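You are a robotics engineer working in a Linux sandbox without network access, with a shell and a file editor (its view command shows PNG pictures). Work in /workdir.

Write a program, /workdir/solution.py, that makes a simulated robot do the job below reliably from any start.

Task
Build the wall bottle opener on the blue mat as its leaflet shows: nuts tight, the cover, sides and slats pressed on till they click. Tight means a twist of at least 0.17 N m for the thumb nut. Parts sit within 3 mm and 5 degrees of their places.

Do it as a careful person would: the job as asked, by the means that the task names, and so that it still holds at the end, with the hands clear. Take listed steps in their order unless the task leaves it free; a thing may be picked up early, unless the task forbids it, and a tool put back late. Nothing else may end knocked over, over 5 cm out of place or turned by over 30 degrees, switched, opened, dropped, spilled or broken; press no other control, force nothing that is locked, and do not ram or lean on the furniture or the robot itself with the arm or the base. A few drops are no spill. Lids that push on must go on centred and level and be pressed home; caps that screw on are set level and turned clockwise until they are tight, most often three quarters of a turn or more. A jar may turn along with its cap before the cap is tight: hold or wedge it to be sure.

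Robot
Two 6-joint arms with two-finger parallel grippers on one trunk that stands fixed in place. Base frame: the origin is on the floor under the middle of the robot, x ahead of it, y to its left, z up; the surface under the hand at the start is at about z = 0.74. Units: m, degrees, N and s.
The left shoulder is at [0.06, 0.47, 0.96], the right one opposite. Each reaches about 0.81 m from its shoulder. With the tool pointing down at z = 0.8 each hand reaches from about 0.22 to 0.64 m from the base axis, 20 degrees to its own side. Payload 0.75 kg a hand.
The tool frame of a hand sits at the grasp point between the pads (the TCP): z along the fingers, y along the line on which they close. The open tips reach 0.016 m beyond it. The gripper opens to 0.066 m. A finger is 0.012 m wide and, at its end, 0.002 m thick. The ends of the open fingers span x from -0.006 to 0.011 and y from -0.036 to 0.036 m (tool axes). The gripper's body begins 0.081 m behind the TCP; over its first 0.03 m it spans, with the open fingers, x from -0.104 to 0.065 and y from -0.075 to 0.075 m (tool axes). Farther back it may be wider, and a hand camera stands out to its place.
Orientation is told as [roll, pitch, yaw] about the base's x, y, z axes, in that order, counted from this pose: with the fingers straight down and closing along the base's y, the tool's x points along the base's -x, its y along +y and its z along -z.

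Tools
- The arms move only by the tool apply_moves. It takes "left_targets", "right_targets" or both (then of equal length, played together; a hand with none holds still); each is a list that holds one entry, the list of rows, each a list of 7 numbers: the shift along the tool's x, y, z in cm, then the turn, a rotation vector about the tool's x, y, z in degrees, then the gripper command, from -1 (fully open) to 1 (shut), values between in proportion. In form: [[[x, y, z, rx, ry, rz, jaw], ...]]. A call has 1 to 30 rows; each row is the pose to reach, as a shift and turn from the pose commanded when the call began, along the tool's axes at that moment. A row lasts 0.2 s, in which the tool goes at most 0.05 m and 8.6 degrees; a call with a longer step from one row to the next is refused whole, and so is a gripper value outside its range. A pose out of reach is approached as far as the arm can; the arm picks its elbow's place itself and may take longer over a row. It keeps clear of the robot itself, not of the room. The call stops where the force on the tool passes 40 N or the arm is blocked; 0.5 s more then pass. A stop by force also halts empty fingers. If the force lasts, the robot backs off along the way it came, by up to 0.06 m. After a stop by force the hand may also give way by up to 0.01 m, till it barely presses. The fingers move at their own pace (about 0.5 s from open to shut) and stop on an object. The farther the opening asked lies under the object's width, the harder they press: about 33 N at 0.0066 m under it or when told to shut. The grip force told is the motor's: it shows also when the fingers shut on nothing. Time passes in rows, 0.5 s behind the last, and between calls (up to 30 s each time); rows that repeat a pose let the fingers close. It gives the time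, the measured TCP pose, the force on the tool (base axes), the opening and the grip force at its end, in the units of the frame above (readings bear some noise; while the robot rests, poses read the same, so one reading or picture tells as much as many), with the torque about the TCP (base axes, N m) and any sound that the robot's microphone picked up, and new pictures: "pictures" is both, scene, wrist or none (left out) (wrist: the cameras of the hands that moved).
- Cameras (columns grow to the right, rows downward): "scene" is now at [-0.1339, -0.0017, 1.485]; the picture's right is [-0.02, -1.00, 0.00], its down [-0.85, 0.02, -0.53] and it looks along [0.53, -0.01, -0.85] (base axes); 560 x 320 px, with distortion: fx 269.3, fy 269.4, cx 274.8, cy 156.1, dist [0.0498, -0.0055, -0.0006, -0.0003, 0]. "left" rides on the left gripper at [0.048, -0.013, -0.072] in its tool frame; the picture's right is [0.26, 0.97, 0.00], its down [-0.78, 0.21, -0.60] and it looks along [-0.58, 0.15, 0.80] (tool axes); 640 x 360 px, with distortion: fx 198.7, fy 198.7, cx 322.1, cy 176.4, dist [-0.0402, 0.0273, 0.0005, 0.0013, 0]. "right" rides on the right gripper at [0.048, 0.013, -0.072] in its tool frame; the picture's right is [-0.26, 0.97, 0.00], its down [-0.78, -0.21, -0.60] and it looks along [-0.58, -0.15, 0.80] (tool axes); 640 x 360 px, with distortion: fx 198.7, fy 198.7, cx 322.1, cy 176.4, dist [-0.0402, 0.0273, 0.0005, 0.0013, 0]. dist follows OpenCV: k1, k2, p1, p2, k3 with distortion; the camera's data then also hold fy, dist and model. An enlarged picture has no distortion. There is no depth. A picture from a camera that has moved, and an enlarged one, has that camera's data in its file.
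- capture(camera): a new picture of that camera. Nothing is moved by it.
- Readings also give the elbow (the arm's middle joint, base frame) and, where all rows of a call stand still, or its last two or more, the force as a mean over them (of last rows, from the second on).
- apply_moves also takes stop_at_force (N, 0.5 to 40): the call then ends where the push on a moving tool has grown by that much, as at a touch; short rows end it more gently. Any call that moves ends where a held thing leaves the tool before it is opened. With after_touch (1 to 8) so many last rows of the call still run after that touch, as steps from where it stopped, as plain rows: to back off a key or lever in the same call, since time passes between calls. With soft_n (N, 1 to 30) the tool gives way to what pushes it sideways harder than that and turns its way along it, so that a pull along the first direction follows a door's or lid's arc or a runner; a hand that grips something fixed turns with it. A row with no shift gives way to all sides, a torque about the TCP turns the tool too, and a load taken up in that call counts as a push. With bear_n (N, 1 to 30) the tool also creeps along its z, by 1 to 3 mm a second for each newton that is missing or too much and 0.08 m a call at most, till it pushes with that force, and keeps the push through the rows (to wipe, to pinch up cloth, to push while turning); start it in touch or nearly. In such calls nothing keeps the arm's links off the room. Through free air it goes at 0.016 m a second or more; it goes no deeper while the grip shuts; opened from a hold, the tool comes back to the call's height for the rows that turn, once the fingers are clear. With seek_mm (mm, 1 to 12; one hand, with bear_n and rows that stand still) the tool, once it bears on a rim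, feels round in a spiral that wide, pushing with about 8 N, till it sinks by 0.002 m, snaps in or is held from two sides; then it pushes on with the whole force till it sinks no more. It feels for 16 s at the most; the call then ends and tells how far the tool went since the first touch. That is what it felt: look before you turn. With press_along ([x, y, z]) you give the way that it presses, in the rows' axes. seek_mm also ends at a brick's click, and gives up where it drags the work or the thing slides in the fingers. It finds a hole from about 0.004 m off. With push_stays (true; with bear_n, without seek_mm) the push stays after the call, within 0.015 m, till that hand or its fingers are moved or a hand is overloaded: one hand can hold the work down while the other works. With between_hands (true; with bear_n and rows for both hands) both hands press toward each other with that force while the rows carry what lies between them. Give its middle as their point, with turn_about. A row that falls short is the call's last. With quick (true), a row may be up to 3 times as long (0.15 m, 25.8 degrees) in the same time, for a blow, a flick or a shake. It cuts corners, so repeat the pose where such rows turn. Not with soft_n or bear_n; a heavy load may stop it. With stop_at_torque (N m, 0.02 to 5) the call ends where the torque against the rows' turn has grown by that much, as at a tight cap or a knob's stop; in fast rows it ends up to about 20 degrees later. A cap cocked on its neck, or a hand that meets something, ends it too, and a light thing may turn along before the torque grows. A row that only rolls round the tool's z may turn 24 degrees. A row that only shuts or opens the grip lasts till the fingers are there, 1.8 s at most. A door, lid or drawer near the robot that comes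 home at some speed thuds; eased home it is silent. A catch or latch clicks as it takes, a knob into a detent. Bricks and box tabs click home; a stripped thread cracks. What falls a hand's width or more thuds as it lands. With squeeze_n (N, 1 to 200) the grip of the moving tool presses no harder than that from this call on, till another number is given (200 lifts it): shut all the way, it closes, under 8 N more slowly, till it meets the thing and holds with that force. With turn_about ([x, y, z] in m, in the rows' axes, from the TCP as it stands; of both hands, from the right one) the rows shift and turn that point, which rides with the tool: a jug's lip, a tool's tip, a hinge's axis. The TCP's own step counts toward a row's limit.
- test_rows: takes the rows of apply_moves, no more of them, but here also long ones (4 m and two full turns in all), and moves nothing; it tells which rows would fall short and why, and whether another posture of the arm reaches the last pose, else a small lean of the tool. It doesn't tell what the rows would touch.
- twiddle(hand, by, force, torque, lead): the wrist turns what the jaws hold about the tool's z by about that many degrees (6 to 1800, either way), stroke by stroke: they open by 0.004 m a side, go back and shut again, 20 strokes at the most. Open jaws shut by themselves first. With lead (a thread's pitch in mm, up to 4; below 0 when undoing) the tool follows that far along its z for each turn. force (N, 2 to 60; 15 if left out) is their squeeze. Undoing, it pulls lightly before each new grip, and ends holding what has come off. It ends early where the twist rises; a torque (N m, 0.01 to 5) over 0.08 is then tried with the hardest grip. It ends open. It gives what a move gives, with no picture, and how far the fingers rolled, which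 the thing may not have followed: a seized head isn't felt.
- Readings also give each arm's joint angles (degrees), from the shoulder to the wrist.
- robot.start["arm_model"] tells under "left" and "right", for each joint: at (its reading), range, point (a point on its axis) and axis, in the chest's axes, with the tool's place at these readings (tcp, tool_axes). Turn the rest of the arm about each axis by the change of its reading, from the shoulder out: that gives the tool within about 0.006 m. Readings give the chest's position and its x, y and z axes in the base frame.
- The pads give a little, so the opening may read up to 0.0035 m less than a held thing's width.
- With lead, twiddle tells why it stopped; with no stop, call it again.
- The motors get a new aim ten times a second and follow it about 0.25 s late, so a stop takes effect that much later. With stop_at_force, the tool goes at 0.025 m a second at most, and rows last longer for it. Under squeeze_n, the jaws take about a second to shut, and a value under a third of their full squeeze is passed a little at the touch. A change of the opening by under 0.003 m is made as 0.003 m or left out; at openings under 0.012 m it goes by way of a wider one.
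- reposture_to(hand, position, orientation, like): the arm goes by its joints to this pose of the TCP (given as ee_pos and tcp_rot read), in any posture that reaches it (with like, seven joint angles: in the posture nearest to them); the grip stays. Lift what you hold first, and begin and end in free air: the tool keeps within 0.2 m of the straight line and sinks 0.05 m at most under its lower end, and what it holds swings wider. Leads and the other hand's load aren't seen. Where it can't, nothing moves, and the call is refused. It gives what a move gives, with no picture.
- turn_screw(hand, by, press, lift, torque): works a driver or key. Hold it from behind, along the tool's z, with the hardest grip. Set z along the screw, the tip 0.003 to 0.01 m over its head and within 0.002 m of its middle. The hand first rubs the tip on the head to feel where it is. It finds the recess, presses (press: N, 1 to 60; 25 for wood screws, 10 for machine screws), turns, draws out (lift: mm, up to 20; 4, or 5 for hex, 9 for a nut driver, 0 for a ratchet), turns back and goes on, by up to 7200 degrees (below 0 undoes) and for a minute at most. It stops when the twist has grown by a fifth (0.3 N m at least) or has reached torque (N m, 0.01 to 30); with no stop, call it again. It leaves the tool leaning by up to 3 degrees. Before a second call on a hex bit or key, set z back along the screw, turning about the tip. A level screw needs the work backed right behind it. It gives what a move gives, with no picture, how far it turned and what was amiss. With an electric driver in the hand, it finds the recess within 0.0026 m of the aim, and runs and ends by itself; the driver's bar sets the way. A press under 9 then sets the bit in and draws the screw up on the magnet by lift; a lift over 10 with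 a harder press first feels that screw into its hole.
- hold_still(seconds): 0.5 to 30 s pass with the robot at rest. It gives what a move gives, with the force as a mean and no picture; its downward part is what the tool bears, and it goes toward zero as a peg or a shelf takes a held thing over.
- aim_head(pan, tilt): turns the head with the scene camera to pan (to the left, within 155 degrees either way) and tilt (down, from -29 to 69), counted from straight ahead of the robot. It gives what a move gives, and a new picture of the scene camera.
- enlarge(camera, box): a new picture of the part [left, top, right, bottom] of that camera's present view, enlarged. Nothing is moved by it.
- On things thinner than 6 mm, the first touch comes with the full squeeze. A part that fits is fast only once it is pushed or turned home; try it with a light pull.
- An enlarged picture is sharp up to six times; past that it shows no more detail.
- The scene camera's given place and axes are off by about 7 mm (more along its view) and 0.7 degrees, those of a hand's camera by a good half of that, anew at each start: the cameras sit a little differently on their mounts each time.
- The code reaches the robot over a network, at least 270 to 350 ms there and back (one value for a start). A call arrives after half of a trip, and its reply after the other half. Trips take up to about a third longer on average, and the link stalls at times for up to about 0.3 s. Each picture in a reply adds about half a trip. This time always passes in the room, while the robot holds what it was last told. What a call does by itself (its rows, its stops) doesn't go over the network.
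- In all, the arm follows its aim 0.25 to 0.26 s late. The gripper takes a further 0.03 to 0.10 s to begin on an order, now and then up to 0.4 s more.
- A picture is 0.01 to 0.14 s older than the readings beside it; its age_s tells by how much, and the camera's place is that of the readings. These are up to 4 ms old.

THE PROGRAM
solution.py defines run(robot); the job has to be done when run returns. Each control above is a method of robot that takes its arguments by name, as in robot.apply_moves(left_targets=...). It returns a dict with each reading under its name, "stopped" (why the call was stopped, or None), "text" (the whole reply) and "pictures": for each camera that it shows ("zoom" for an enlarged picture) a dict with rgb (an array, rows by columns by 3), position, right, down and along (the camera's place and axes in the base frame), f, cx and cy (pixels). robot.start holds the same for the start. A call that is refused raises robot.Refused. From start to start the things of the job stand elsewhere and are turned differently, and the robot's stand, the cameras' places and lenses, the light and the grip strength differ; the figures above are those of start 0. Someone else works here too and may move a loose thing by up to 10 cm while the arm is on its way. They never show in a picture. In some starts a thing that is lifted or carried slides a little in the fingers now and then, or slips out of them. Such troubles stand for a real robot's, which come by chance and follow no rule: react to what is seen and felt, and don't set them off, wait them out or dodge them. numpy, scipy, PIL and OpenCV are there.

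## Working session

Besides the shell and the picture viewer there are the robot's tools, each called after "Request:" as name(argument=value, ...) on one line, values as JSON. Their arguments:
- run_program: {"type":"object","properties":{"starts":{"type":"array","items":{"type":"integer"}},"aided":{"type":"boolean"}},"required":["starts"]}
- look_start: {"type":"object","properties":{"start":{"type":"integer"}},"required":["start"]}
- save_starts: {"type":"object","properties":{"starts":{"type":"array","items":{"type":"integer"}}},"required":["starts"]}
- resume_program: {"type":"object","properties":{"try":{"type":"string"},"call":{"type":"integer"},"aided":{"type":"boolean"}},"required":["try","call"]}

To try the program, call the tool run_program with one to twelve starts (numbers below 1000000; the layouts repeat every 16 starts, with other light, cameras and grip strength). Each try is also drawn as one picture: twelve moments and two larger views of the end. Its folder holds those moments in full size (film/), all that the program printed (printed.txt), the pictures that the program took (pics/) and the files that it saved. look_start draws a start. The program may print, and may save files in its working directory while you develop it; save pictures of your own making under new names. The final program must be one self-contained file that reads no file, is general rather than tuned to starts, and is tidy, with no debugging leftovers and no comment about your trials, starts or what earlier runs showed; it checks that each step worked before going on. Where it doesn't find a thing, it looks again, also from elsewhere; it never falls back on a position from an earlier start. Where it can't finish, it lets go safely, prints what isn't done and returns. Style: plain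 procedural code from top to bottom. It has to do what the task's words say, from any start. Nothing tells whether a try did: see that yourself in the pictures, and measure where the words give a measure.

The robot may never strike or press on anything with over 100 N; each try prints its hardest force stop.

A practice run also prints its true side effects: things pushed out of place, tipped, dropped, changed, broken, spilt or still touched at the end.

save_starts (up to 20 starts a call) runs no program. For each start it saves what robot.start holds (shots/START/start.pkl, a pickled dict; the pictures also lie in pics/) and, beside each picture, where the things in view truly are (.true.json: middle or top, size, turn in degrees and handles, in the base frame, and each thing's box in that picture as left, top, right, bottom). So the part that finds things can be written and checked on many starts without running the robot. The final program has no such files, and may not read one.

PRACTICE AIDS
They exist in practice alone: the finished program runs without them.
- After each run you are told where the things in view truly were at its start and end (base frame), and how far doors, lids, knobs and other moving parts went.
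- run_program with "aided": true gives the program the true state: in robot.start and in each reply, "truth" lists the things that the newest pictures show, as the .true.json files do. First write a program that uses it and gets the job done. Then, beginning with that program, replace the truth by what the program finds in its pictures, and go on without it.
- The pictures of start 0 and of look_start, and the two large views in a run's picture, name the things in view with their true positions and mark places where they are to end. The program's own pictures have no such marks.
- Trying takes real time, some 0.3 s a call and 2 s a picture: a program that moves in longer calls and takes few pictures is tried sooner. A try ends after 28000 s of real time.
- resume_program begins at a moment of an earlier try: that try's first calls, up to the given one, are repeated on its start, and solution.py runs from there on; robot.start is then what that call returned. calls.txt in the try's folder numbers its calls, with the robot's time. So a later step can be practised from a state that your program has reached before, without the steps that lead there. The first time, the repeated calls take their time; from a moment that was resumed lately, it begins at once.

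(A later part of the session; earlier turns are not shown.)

```bash
cd /workdir; ls; wc -l src/*; tail -40 runs/025_start0/log.txt; echo ------; tail -40 runs/025_start3/log.txt
```

```text
__pycache__
ba.pkl
ba.py
ba2.py
band.py
body.py
build.py
col.py
dbg.py
dev.py
err.py
exp.py
fing.py
kin.py
lay.py
ld.py
main.py
mont.py
mv.py
mv2.py
mv3.py
mv4.py
pics
rect.py
runs
shots
solution.py
src
start0
stiff.py
t1.py
t2.py
t_dbg.py
t_dim.py
t_find.py
t_nut.py
t_plan.py
v
vis.py
  270 src/a_geometry.py
  175 src/b_vision.py
  241 src/c_find.py
  183 src/d_arms.py
  262 src/e_plan.py
  148 src/f_look.py
  378 src/g_skills.py
   44 src/h_run.py
 1701 total
#16 L1 ok x1 m0.82 brd 0.87/157 cam 14.4/3.0 
#18 L2 ok x1 m0.79 brd 0.80/201 cam 1.7/0.6 
#20 L3 ok x1 m0.76 brd 0.80/224 cam 0.8/0.4 
#30 L4 ok x1 m0.81 brd 0.82/180 cam 12.7/7.1 
#32 L5 ok x1 m0.79 brd 0.86/257 cam 9.2/0.6 
#34 L6 ok x1 m0.74 brd 0.79/218 cam 1.5/0.3 
#34 PLAN slug ('fit', 'left', np.float64(1.8), 25, array([ 0., -0., 12.]))
#34 take_hold
 #39 L7 ok x2 m0.69 brd 0.00/0 cam 2.5/0.2 slug 0.79/247 true [ -88. -276.    8.] err [ 0.5 -1.7  0.1] tilt 0/0
#47 L8 ok x1 m0.72 brd 0.71/543 cam 1.3/0.0 slug 0.77/235 true [13. -1. 65.] err [ 0.5  0.2 -0.3] tilt 1/1 at [ 2.8  0.  34.8  0.6 -0.6 -0.1]
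#47 lower_onto
 #50 L9 ok x1 m0.77 brd 0.74/499 cam 0.4/0.0 slug 0.86/235 true [13. -2. 41.] err [-0.1  0.5 -0.3] tilt 1/1 at [ 3.5  0.4 10.7  0.5 -0.8  0.2]
 #52   bear 4 [ 1.1  0.8  2.2  0.3 -0.1  0.1] [11.3, -9.5, 6.7]
 #53   bear 2.5 [ 1.2  1.   3.5  0.4 -0.2  0.1] [0.3, 0.0, -2.4]
 #55 L10 ok x1 m0.75 brd 0.74/506 cam 0.2/0.0 slug 0.82/186 true [17.  0. 34.] err [-0.6  0.5 -0.5] tilt 0/0 at [-0.5 -0.3  3.5  0.2 -0.2  0.3]
#60 L11 BAD x2 m0.52 brd 0.58/462 cam 0.5/0.0 slug 0.44/207 true [17.  0. 30.] err [-1.4 -0.3  0.1] tilt 0/0
#60 FAILED slug 0.0283
------
 #94 L17 ok x1 m0.72 brd 0.81/251 cam 0.2/0.3 bottom 0.73/216 true [  -3. -119.   29.] err [ 0.7 -0.4  0.2] tilt 0/0
#102 L18 ok x1 m0.72 brd 0.82/343 cam 1.7/0.1 bottom 0.69/297 true [147.  -1.  77.] err [ 0.3 -0.4  0.3] tilt 1/0 at [-1.7 -0.1 40.8  0.   0.6  0.2]
#102 hook_into
 #105 L19 ok x1 m0.71 brd 0.77/299 cam 0.2/0.0 bottom 0.71/300 true [144.  -1.  54.] err [ 0.5 -0.1  0.1] tilt 4/5 at [ 0.8  2.8 17.7  0.3 -4.4  0. ]
 #107   bear 4 [ 3.7  3.1 10.8  0.1 -4.6 -0.2] [3.5, 3.5, 6.6]
 #108   bear 4 [ 2.8  2.8 11.   0.3 -4.7 -0. ] [9.4, 10.5, -0.6]
 #109   bear 4 [ 2.4  2.6 11.   0.3 -4.6  0.1] [6.3, 6.6, 0.8]
 #110   bear 4 [ 2.   2.2 10.9  0.5 -4.7  0.2] [9.9, 11.3, -0.8]
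 #111   bear 4 [ 1.8  1.9 10.8  0.5 -4.6  0.1] [4.4, 6.5, 1.3]
 #112   bear 4 [ 1.8  1.8 10.8  0.6 -4.6  0.1] [1.1, 2.4, 1.4]
 #113   bear 4 [ 1.9 -0.8 10.3  0.4 -4.2  0. ] [6.0, 8.6, -1.9]
 #114   bear 4 [ 2.  -0.5  9.9  0.2 -4.1  0. ] [-10.3, -8.4, 5.3]
 #115   bear 4 [ 0.8 -0.   5.5 -0.1 -3.9  0.2] [-9.2, -8.7, 3.0]
 #117 L20 ok x2 m0.69 brd 0.74/305 cam 0.1/0.1 bottom 0.66/231 true [147.  -2.  41.] err [-0.  -0.1  0.6] tilt 3/4 at [-0.7  0.3  5.1  0.3 -3.3  0.3]
 #118   bear 3 [-1.7 -0.3  4.6  0.1 -3.2 -0.2] [11.0, 9.0, -0.8]
 #119   bear 3 [-2.2 -0.6  4.5  0.1 -3.1 -0.4] [5.7, 6.1, 1.2]
 #120   bear 3 [-3.1 -0.4  3.3  0.  -1.8 -0.1] [-8.3, -8.1, 2.4]
 #121   bear 3 [-3.3 -0.7  2.7  0.1 -0.5 -0.4] [-7.9, -8.1, 2.2]
 #122   bear 3 [-3.7 -0.5  1.1 -0.   1.1 -0.3] [-8.1, -8.2, 2.5]
 #124 L21 ok x2 m0.69 brd 0.71/277 cam 0.2/0.0 bottom 0.71/226 true [147.   1.  37.] err [-0.2 -1.   0.3] tilt 1/1 at [-0.9  0.4  0.8 -0.   1.1  0.4]
#129 L22 ok x2 m0.71 brd 0.80/374 cam 0.3/0.1 bottom 0.66/223 true [146.   1.  36.] err [ 0.5 -0.8  0.7] tilt 0/0
#129 in place [-0.29  0.83  0.25  0.34  0.13 -0.04]
#129 PLAN side ('fit', 'right', np.float64(2.2), 35, array([ 0., -0., 34.]))
#129 take_hold
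 #133 L23 ok x1 m0.72 brd 0.83/308 cam 0.3/0.1 side 0.66/355 true [  -1. -168.   35.] err [-0.2 -0.   0.6] tilt 0/0
#140 L24 ok x2 m0.69 brd 0.72/195 cam 0.8/0.1 side 0.71/554 true [110.  44.  81.] err [ 0.5 -0.9 -0.2] tilt 1/1 at [-3.  -0.2 38.3 -0.3  0.5 -0.1]
#140 hook_into
 #143 L25 ok x2 m0.68 brd 0.69/154 cam 0.8/0.2 side 0.67/553 true [107.  45.  57.] err [ 0.6 -0.8 -0.4] tilt 4/4 at [ 2.4 -0.9 14.2  0.4 -4.2 -0.1]
 #145   bear 4 [ 1.2  0.7  4.2  0.2 -3.9  0.2] [-11.9, -4.7, 5.1]
 #147 L26 ok x2 m0.62 brd 0.57/115 cam 0.6/0.1 side 0.60/497 true [109.  43.  47.] err [ 2.2 -0.9  0.1] tilt 4/4 at [-1.5  0.4  4.6 -1.1 -3.6 -0.5]
#147 push_home
 #148   bear 8 [ 0.8  0.6  0.2 -1.3 -3.7 -0.3] [-2.5, 0.4, 10.9]
 #149   bear 13 [ 1.1  0.7 -0.7 -1.3 -3.7 -0.4] [11.1, 7.6, 13.6]
 #150   bear 18 [ 1.1  0.6 -0.8 -1.2 -3.8 -0.6] [11.1, 7.1, 19.0]
 #151   bear 23 [ 1.1  0.8 -1.  -1.2 -3.8 -0.6] [13.8, 8.7, 23.0]
 #152 !! snap None []
 #152   bear 28 [ 1.2  0.2 -1.9 -1.3 -3.8 -0.6] [8.4, 6.5, 26.7]
#157 L27 ok x1 m0.75 brd 0.78/182 cam 0.1/0.1 side 0.77/405 true [107.  44.  41.] err [ 3.  -1.5  0.9] tilt 1/0
#157 in place [-0.47 -2.75 -0.62 -0.99 -0.31 -0.33]
#157 FAILED side 0.0209
```

```bash
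cd /workdir; cat src/a_geometry.py src/b_vision.py
```

```text
"""Builds the wall bottle opener on the blue mat, in the order of its leaflet.

Things are found and measured by fitting the edges of their shapes to the pictures. Each picture of
a hand camera also teaches the program how that arm's true pose differs from its readings.
Lengths are in metres and angles in radians; only the shapes are given in millimetres.
"""
import itertools

import cv2
import numpy as np
from scipy.spatial import ConvexHull
from scipy.spatial.transform import Rotation

MM = 0.001
DEG = np.pi / 180
TABLE = 0.74
UP = np.array([0.0, 0.0, 1.0])
HANDS = ('left', 'right')


# ---------------------------------------------------------------- rigid motions

def pose(turn=np.eye(3), place=(0, 0, 0)):
    turn = np.asarray(turn)
    out = np.zeros(turn.shape[:-2] + (4, 4))
    out[..., :3, :3], out[..., :3, 3], out[..., 3, 3] = turn, place, 1
    return out


def rotation(vector):
    return Rotation.from_rotvec(vector).as_matrix()


def about(axis, angle):
    """Rotation matrices about the x, y or z axis (0, 1, 2), for one angle or an array of them."""
    i, j = (axis + 1) % 3, (axis + 2) % 3
    out = np.zeros(np.shape(angle) + (3, 3))
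    out[..., axis, axis] = 1
    out[..., i, i] = out[..., j, j] = np.cos(angle)
    out[..., j, i], out[..., i, j] = np.sin(angle), -np.sin(angle)
    return out


def flat(x, y, z, yaw=0.0):
    return pose(about(2, yaw), (x, y, z))


def raised(frame, height):
    return flat(0, 0, height) @ frame


def invert(frame):
    back = np.swapaxes(frame[..., :3, :3], -1, -2)
    return pose(back, -(back @ frame[..., :3, 3:])[..., 0])


def carry(frame, points):
    return points @ frame[:3, :3].T + frame[:3, 3]


def twisted(frame, twist, pivot=None):
    """The frame shifted by twist[:3] and turned by twist[3:] about the pivot (its origin if none)."""
    pivot = frame[:3, 3] if pivot is None else pivot
    turn = rotation(twist[3:])
    return pose(turn @ frame[:3, :3], pivot + turn @ (frame[:3, 3] - pivot) + twist[:3])


def difference(start, end):
    """The twist that takes start to end."""
    turn = Rotation.from_matrix(end[:3, :3] @ start[:3, :3].T).as_rotvec()
    return np.r_[end[:3, 3] - start[:3, 3], turn]


def size(vector):
    return float(np.linalg.norm(vector))


def yaw_of(frame):
    return np.arctan2(frame[1, 0], frame[0, 0])


def spread(shift=0.0, height=0.0, tilt=0.0, yaw=0.0):
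    """Columns of twists, each as large as the doubt about a pose in that direction."""
    sizes = np.array([shift, shift, height, tilt, tilt, yaw])
    return np.diag(sizes)[:, sizes > 0]


# ---------------------------------------------------------------- shapes

def straight_edge(start, end, normals, gap):
    start, end = np.array(start, float), np.array(end, float)
    length = size(end - start)
    count = max(1, round(length / gap))
    along = (end - start) / length
    points = start + np.outer(0.7 + (np.arange(count) + 0.5) / count * (length - 1.4), along)
    return np.hstack([points, np.tile(np.r_[along, normals[0], normals[1]], (count, 1))])


def round_edge(x, y, radius, z, slopes, gap):
    """A circle between two faces, whose normals rise by these slopes (degrees) from straight outward."""
    angle = np.linspace(0, 2 * np.pi, max(14, round(8 * radius / gap)), endpoint=False)
    out = np.column_stack([np.cos(angle), np.sin(angle), 0 * angle])
    normals = [out * np.cos(slope * DEG) + UP * np.sin(slope * DEG) for slope in slopes]
    return np.hstack([out * radius + (x, y, z), np.cross(UP, out), *normals])


def box_edges(low, high, top_only, gap):
    edges = []
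    for i, a, b in np.ndindex(3, 2, 2):
        j, k = (i + 1) % 3, (i + 2) % 3
        start = low.copy()
        start[j], start[k] = (low, high)[a][j], (low, high)[b][k]
        end = start.copy()
        end[i] = high[i]
        if not top_only:
            edges.append(straight_edge(start, end, (np.eye(3)[j] * (2 * a - 1), np.eye(3)[k] * (2 * b - 1)), gap))
        elif i < 2 and start[2] == high[2]:
            edges.append(straight_edge(start, end, (UP, UP), gap))
    return edges


def make_shape(*pieces, gap=1.2):
    """Edge points and convex solids of a list of pieces.

    box: a solid with slightly rounded edges; block: one without; rim: only the top edges of a box; rod: an upright
    cylinder with chamfers at its foot and head; hole: a circle on a face that looks up or down;
    wire: one edge; hull: a solid round points.
    """
    edges, rods, corners = [np.zeros((0, 12))], [], []
    for kind, *numbers in pieces:
        numbers = np.array(numbers, float)
        if kind in ('box', 'block', 'rim'):
            low, high = numbers[0::2], numbers[1::2]
            if kind != 'block':
                inset = 0.17 * (kind == 'box')
                edges += box_edges(low + inset, high - inset, kind == 'rim', gap)
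            if kind != 'rim':
                corners.append(np.array([np.where(pick, high, low) for pick in np.ndindex(2, 2, 2)]))
        elif kind == 'rod':
            x, y, radius, low, high, foot, head = numbers
            circles = [(radius, low + foot, (0, -45 if foot else -90)), (radius, high - head, (0, 45 if head else 90))]
            circles += [(radius - head, high, (45, 90))] if head else []
            edges += [round_edge(x, y, *circle, gap) for circle in circles]
            rods.append(np.array([x, y, radius, low + foot, high - head]) * MM)
            ring = about(2, np.arange(12) * np.pi / 6) @ (radius, 0, 0)
            corners.append(np.vstack([ring + (x, y, low), ring + (x, y, high)]))
        elif kind == 'hole':
            edges.append(round_edge(*numbers[:4], [90 * numbers[4]] * 2, gap))
        elif kind == 'wire':
            edges.append(straight_edge(*numbers, (UP, -UP), gap))
        else:
            corners.append(numbers)
    edges = np.vstack(edges)
    edges[:, :3] *= MM
    solids = [(np.unique(ConvexHull(c * MM).equations.round(7), axis=0), c.min(0) * MM, c.max(0) * MM) for c in corners]
    every = np.vstack(corners) * MM
    return {'edges': edges, 'gap': gap * MM, 'rods': rods, 'solids': solids, 'corners': every,
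            'middle': (every.min(0) + every.max(0)) / 2, 'radius': size(np.ptp(every, axis=0)) / 2}


def both_faces(x, y, radius, top):
    return ('hole', x, y, radius, top, 1), ('hole', x, y, radius, 0, -1)


RACK_TOP, SLOT_DEPTH = 0.018, 0.0115
SHAPES = {
    'bench': make_shape(
        ('rim', -75, 75, -180, 180, 0, 2), ('box', -255, -95, -205, 215, 0, 4),
        ('block', -75, 75, -180, 180, -9, 2),
        ('block', -250, -100, 167, 177, 0, 12), ('block', -250, -100, 113, 123, 0, 12),
        ('block', -153, -143, -200, -80, 0, 12), ('block', -207, -197, -200, -80, 0, 12),
        ('block', -242, -106, -46, 46, 0, 18), gap=3),
    'board': make_shape(
        ('box', -165, 165, -56, 56, 0, 19.9), ('rim', 142.7, 151.6, -36.7, 36.7, 0, 19.8),
        ('rim', 77.5, 138.5, 36.7, 49.3, 0, 19.8), ('rim', 77.5, 138.5, -49.3, -36.7, 0, 19.8),
        ('rod', 16, 0, 13.3, 20, 28, 0, 1), ('hole', 16, 0, 10.6, 28, 1),
        ('rod', -135, 0, 2.7, 20, 49, 0, 0), ('rod', -45, 0, 2.7, 20, 49, 0, 0), gap=2),
    'plinth': make_shape(('box', -64, 64, -26, 26, 0, 10), *both_faces(-45, 0, 3.5, 10), *both_faces(45, 0, 3.5, 10)),
    'opener': make_shape(
        ('box', -58, 58, -21, 21, 0, 5), *both_faces(-45, 0, 3.5, 5), *both_faces(45, 0, 3.5, 5),
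        ('hull', (-23, -5, 5), (-23, 5, 5), *[(x, y, z) for x, w, h in ((-12, 16, 16), (9, 19, 21))
                                              for y, z in ((-w, 5), (-0.65 * w, h), (0.65 * w, h), (w, 5))]),
        ('rim', 20, 24, -12.5, 12.5, 5, 12), ('block', 20, 24, -12.5, 12.5, 5, 12)),
    'nut': make_shape(('rod', 0, 0, 11.8, 8, 21, 0, 0), ('rod', 0, 0, 7.6, 0, 8, 0, 0), *both_faces(0, 0, 3, 21)),
    'slug': make_shape(('rod', 0, 0, 10, 0, 20, 1, 1)),
    'cover': make_shape(('rod', 0, 0, 18, 0, 26, 0, 1)),
    'bottom': make_shape(('box', -36, 36, -4, 4, 0, 49)),
    'side': make_shape(('box', -48, 48, -6, 6, 8, 52.5), ('box', -30, 30, -6, 6, 0, 8),
                       ('rod', -29, 0, 3, 52.5, 61, 0, 1), ('rod', 29, 0, 3, 52.5, 61, 0, 1)),
    'slat': make_shape(('box', -17, 17, -54, 54, 0, 10), *both_faces(0, -43, 3.3, 10), *both_faces(0, 43, 3.3, 10)),
}

# What else stands on the table, seen from the mat's middle: the next kit and the leaflet.
SURROUNDINGS = make_shape(
    ('block', -295, 600, -268, 900, -40, 0), ('block', -257, 85, 243, 700, -9, 4),
    ('block', -88, 28, 246, 520, 0, 26), ('block', -127, 67, 257, 470, 20, 127),
    ('hull', *[(x, y, z) for y in (257, 336) for x, z in ((-102, 125), (42, 125), (-57, 262), (-3, 262))]),
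    ('block', -215, -185, 262, 480, 0, 88),
    ('hull', *[(x, y, z) for y in (-240, 240) for x, z in ((160, 0), (400, 0), (250, 270), (400, 270))]))

# One finger in the tool's frame, with y counted from its gripping face.
FINGER_WIRES = [((4.85, -0.1, 16), (-4.85, -0.1, 16)), ((-5, 0, 15), (-17.7, 3.5, -20)), ((5.15, 3.4, 15), (12.3, 18.4, -20)),
                ((-0.9, 2.1, -3), (4.6, 4.7, -30)), ((-1.6, 2, -3), (-11.2, 4.7, -30))]
FINGER_HULLS = [[(x, y, z) for x, z, inner, outer in ((5, 16, 0, 3), (-5, 16, 0, 3), (16.2, -38, 5.6, 26.3), (-24.4, -38, 5.6, 26.3))
                 for y in (inner, outer)],
                [(x, y, z) for y in (6, 31) for x, z in ((16, -39), (25, -51), (26.5, -58), (24, -66), (28, -85), (-28, -85), (-25, -39))]]


def finger_shape(opening):
    """Both fingers in the tool's frame, at this opening."""
    pieces = []
    for side in (-1, 1):
        def at(*points):
            return [(x, side * (opening / 2 / MM + y), z) for x, y, z in points]
        pieces += [('wire', *at(*wire)) for wire in FINGER_WIRES]
        pieces += [('hull', *at(*hull)) for hull in FINGER_HULLS]
    return make_shape(*pieces)


def outline(shape, eye):
    """Points and directions of those edges of a shape that face the eye, all in the shape's frame."""
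    edges = shape['edges']
    ray = eye - edges[:, :3]
    facing = ((ray * edges[:, 6:9]).sum(1) > 0) | ((ray * edges[:, 9:]).sum(1) > 0)
    parts, shown = [edges[:, :6]], [facing]
    for x, y, radius, low, high in shape['rods']:
        away = np.hypot(eye[0] - x, eye[1] - y)
        heights = np.linspace(low + MM, high - MM, max(2, round((high - low) / shape['gap'])))
        for side in (-1, 1):
            angle = np.arctan2(eye[1] - y, eye[0] - x) + side * np.arccos(min(1, radius / away))
            line = np.tile([x + radius * np.cos(angle), y + radius * np.sin(angle), 0, 0, 0, 1], (len(heights), 1))
            line[:, 2] = heights
            parts.append(line)
            shown.append(np.full(len(heights), away > 1.3 * radius))
    index = np.nonzero(np.concatenate(shown))[0]
    edges = np.vstack(parts)[index]
    return edges[:, :3], edges[:, 3:], index


def hidden(points, eye, body):
    """Which points the body hides from the eye."""
    back = invert(body['pose'])
    eye = carry(back, eye)
    rays = carry(back, points) - eye
    out = np.zeros(len(points), bool)
    for planes, _, _ in body['shape']['solids']:
        rate = rays @ planes[:, :3].T + 1e-12
        share = -(planes[:, :3] @ eye + planes[:, 3] + 0.0008) / rate
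        out |= np.where(rate < 0, share, 0).max(1) < np.minimum(np.where(rate > 0, share, 1).min(1), 1)
    return out


def distance(points, bodies, limit=0.07):
    """How far each point is from the nearest body, up to the limit; below zero inside one."""
    every = points.reshape(-1, 3)
    out = np.full(len(every), limit)
    for body in bodies:
        local = carry(invert(body['pose']), every)
        shape = body['shape']
        around = np.nonzero(((local - shape['middle']) ** 2).sum(1) < (shape['radius'] + limit) ** 2)[0]
        local = local[around]
        for planes, low, high in shape['solids']:
            outside = np.linalg.norm(np.maximum(np.maximum(low - local, local - high), 0), axis=1)
            near = outside < out[around]
            depth = (local[near] @ planes[:, :3].T + planes[:, 3]).max(1)
            depth = np.where(depth > 0, np.maximum(depth, outside[near]), depth)
            out[around[near]] = np.minimum(out[around[near]], depth)
    return out.reshape(points.shape[:-1])


# ---------------------------------------------------------------- fitting shapes to pictures

# Rounds of a fit: how far edges are looked for, and how far off they may lie in each step (pixels).
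ROUNDS = ((8, (4, 3, 2.5)), (6, (2.5, 2, 1.5)), (4, (1.2, 1, 1)))
FINER = ROUNDS[1:]


def picture_of(raw):
    axes = Rotation.from_matrix(np.column_stack([raw['right'], raw['down'], raw['along']])).as_matrix()
    return {'pose': pose(axes, raw['position']), 'focal': np.array([raw['f'], raw.get('fy', raw['f'])]),
            'centre': np.array([raw['cx'], raw['cy']]), 'lens': raw.get('dist', [0] * 5),
            'image': cv2.GaussianBlur(raw['rgb'].astype(np.float32), (0, 0), 0.7)}


def project(picture, points):
    local = carry(invert(picture['pose']), points)
    depth = np.maximum(local[..., 2], 1e-4)
    x, y = np.clip(local[..., 0] / depth, -2.2, 2.2), np.clip(local[..., 1] / depth, -2.2, 2.2)
    k1, k2, p1, p2, k3 = picture['lens']
    r = x * x + y * y
    scale = 1 + r * (k1 + r * (k2 + r * k3))
    bent = np.stack([x * scale + 2 * p1 * x * y + p2 * (r + 2 * x * x),
                     y * scale + p1 * (r + 2 * y * y) + 2 * p2 * x * y], -1)
    return bent * picture['focal'] + picture['centre'], depth


def in_frame(picture, pixels, depth, border=4):
    height, width = picture['image'].shape[:2]
    return (depth > 0.02) & (pixels > border).all(-1) & (pixels < (width - 1 - border, height - 1 - border)).all(-1)


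def edge_samples(picture, bodies, screens=(), spacing=5):
    """Evenly spaced edge points of the bodies that the picture should show, past the screens."""
    eye = picture['pose'][:3, 3]
    columns = []
    for number, body in enumerate(bodies):
        points, along, index = outline(body['shape'], carry(invert(body['pose']), eye))
        columns.append((carry(body['pose'], points), along @ body['pose'][:3, :3].T * body['shape']['gap'],
                        index, np.full(len(index), number)))
    points, along, index, owner = map(np.concatenate, zip(*columns))
    pixels, depth = project(picture, points)
    step = (project(picture, points + 0.05 * along)[0] - pixels) / 0.05
    length = np.linalg.norm(step, axis=1) + 1e-9
    keep = np.nonzero(in_frame(picture, pixels, depth) & (index * 0.618 % 1 < length / spacing - 1e-6))[0]
    for body in [*bodies, *screens]:
        keep = keep[~hidden(points[keep], eye, body)]
    normal = step[keep, ::-1] * (1, -1) / length[keep, None]
    return {'point': points[keep], 'pixel': pixels[keep], 'normal': normal, 'depth': depth[keep],
            'owner': owner[keep], 'index': index[keep]}


def colours_at(picture, pixels):
    return cv2.remap(picture['image'], pixels.astype(np.float32), None, cv2.INTER_LINEAR, borderMode=cv2.BORDER_REPLICATE)


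def edges_across(picture, samples, reach):
    """Places and strengths (0 to 1) of the picture's edges along each sample's normal."""
    pixel, normal = samples['pixel'][:, None], samples['normal'][:, None]
    if not len(pixel):
        return np.zeros((2, 0, 2 * reach + 1))
    line = pixel + np.arange(-reach - 2, reach + 3)[:, None] * normal
    colour = sum(colours_at(picture, line + side * normal[..., ::-1] * (-1, 1)) for side in (-1.3, 0, 1.3)) / 3
    change = np.linalg.norm(colour[:, 2:] - colour[:, :-2], axis=2) / 2
    before, here, after = change[:, :-2], change[:, 1:-1], change[:, 2:]
    peak = (here > before) & (here >= after)
    place = np.arange(-reach, reach + 1) + 0.5 * peak * (before - after) / np.minimum(before - 2 * here + after, -1e-6)
    contrast = (here / (colour[:, 2:-2].mean(2) + 30)) ** 2
    return place, peak * contrast / (contrast + 0.04 ** 2)


def pixel_motion(picture, points, pivot, twists):
    """How the points move in the picture for each of the twists about the pivot."""
    local = carry(invert(picture['pose']), points)
    move = (twists[:3].T + np.cross(twists[3:].T, (points - pivot)[:, None])) @ picture['pose'][:3, :3]
    return (move[..., :2] - move[..., 2:] * (local[:, :2] / local[:, 2:])[:, None]) / local[:, 2:, None] * picture['focal']


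def edge_maps(picture, blur):
    """Half-size maps of the edges' strength for twelve directions."""
    if 'edges' not in picture:
        image = picture['image']
        dx, dy = cv2.Sobel(image, -1, 1, 0) / 8, cv2.Sobel(image, -1, 0, 1) / 8
        xx, xy, yy = (dx * dx).sum(2), (dx * dy).sum(2), (dy * dy).sum(2)
        contrast = (xx + yy) / (image.mean(2) + 30) ** 2
        strength, angle = contrast / (contrast + 0.05 ** 2), np.arctan2(2 * xy, xx - yy)
        picture['edges'] = [cv2.pyrDown(strength * np.exp(6 * (np.cos(angle - k * np.pi / 6) - 1))) for k in range(12)]
    if blur not in picture:
        picture[blur] = np.stack([cv2.GaussianBlur(layer, (0, 0), blur / 2) for layer in picture['edges']]) * (blur + 1) / 2
    return picture[blur]


def edge_support(maps, pixels, normals):
    """The mean of the maps over each row of pixels."""
    layer = np.round(np.arctan2(normals[:, 1], normals[:, 0]) / (np.pi / 12)).astype(int) % 12
    column = np.clip(pixels[..., 0] / 2 + 0.5, 0, maps.shape[2] - 1).astype(int)
    row = np.clip(pixels[..., 1] / 2 + 0.5, 0, maps.shape[1] - 1).astype(int)
    return maps[layer, row, column].mean(-1)


def mover(members, twists, pivot=None):
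    """Bodies and pictures that move as one, and the doubt about their pose."""
    pivot = members[0]['pose'][:3, 3] if pivot is None else pivot
    return {'members': members, 'twists': twists, 'pivot': pivot.copy(), 'moved': np.zeros(twists.shape[1])}


def shift_mover(group, amount):
    twist = group['twists'] @ amount
    for member in group['members']:
        member['pose'] = twisted(member['pose'], twist, group['pivot'])
    group['pivot'] += twist[:3]
    group['moved'] += amount


def sample_motion(picture, bodies, samples, group):
    members = [id(member) for member in group['members']]
    sense = np.array([id(body) in members for body in bodies], float) - (id(picture) in members)
    return pixel_motion(picture, samples['point'], group['pivot'], group['twists']) * sense[samples['owner'], None, None]


def rough_fit(picture, bodies, screens, group):
    """Moves a group to the best of many random poses within its doubt, then searches ever closer."""
    samples = edge_samples(picture, bodies, screens, spacing=5 if len(bodies) == 1 else 11)
    if len(samples['pixel']) < 12:
        return
    motion = sample_motion(picture, bodies, samples, group)
    count = motion.shape[1]
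    doubt = np.median(np.linalg.norm(motion, axis=(1, 2)))
    random = np.random.default_rng(0)
    best, scatter = np.zeros(count), 1.3 * np.eye(count)
    for blur, tries in ((10, 2500), (6, 1500), (3, 600), (2, 300)):
        if blur > max(doubt, 3):
            continue
        maps, tries = edge_maps(picture, blur), tries * count // 6
        for _ in range(2):
            guesses = best + random.standard_normal((tries, count)) @ scatter.T
            guesses[0] = best
            pixels = samples['pixel'] + np.tensordot(guesses, motion, (1, 1))
            merit = edge_support(maps, pixels, samples['normal']) - 0.006 * ((guesses + group['moved']) ** 2).sum(1)
            leaders = guesses[np.argsort(-merit)[:max(14, tries // 40)]]
            best = leaders[0]
            scatter = np.linalg.cholesky((leaders - best).T @ (leaders - best) / len(leaders) + 1e-4 * np.eye(count))
    shift_mover(group, best)


def fine_fit(pictures, bodies, screens, groups, rounds=ROUNDS):
    """Least-squares fit of the groups' poses. Notes in each body how many of its edge points were in
    view and how well they match, and in each group the doubt that is left."""
    ends = np.cumsum([0] + [len(group['moved']) for group in groups])
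    for reach, widths in rounds:
        columns = []
        for picture in pictures:
            samples = edge_samples(picture, bodies, screens)
            motion = np.hstack([sample_motion(picture, bodies, samples, group) for group in groups])
            noise = np.hypot(1, 0.0003 * picture['focal'][0] / samples['depth'])
            columns.append(((motion * samples['normal'][:, None]).sum(2), noise, samples['owner'],
                            *edges_across(picture, samples, reach)))
        slope, noise, owner, place, strength = map(np.concatenate, zip(*columns))
        moved = np.concatenate([group['moved'] for group in groups])
        step = np.zeros(len(moved))
        for width in widths:
            scale = np.maximum(width, 0.8 * noise)[:, None]
            merit = strength * np.exp(-0.5 * ((place - (slope @ step)[:, None]) / scale) ** 2)
            match = merit.max(1)
            weighted = slope.T * (0.5 * match / noise ** 2)
            doubt = np.linalg.inv(weighted @ slope + np.eye(len(moved)))
            step = doubt @ (weighted @ place[np.arange(len(place)), merit.argmax(1)] - moved)
        for group, first, last in zip(groups, ends, ends[1:]):
            shift_mover(group, step[first:last])
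            group['doubt'] = doubt[first:last, first:last]
    for number, body in enumerate(bodies):
        body['seen'] = int((owner == number).sum())
        body['match'] = match[owner == number].sum() / max(body['seen'], 1)
    return match.sum() / max(len(match), 1), len(match)
```

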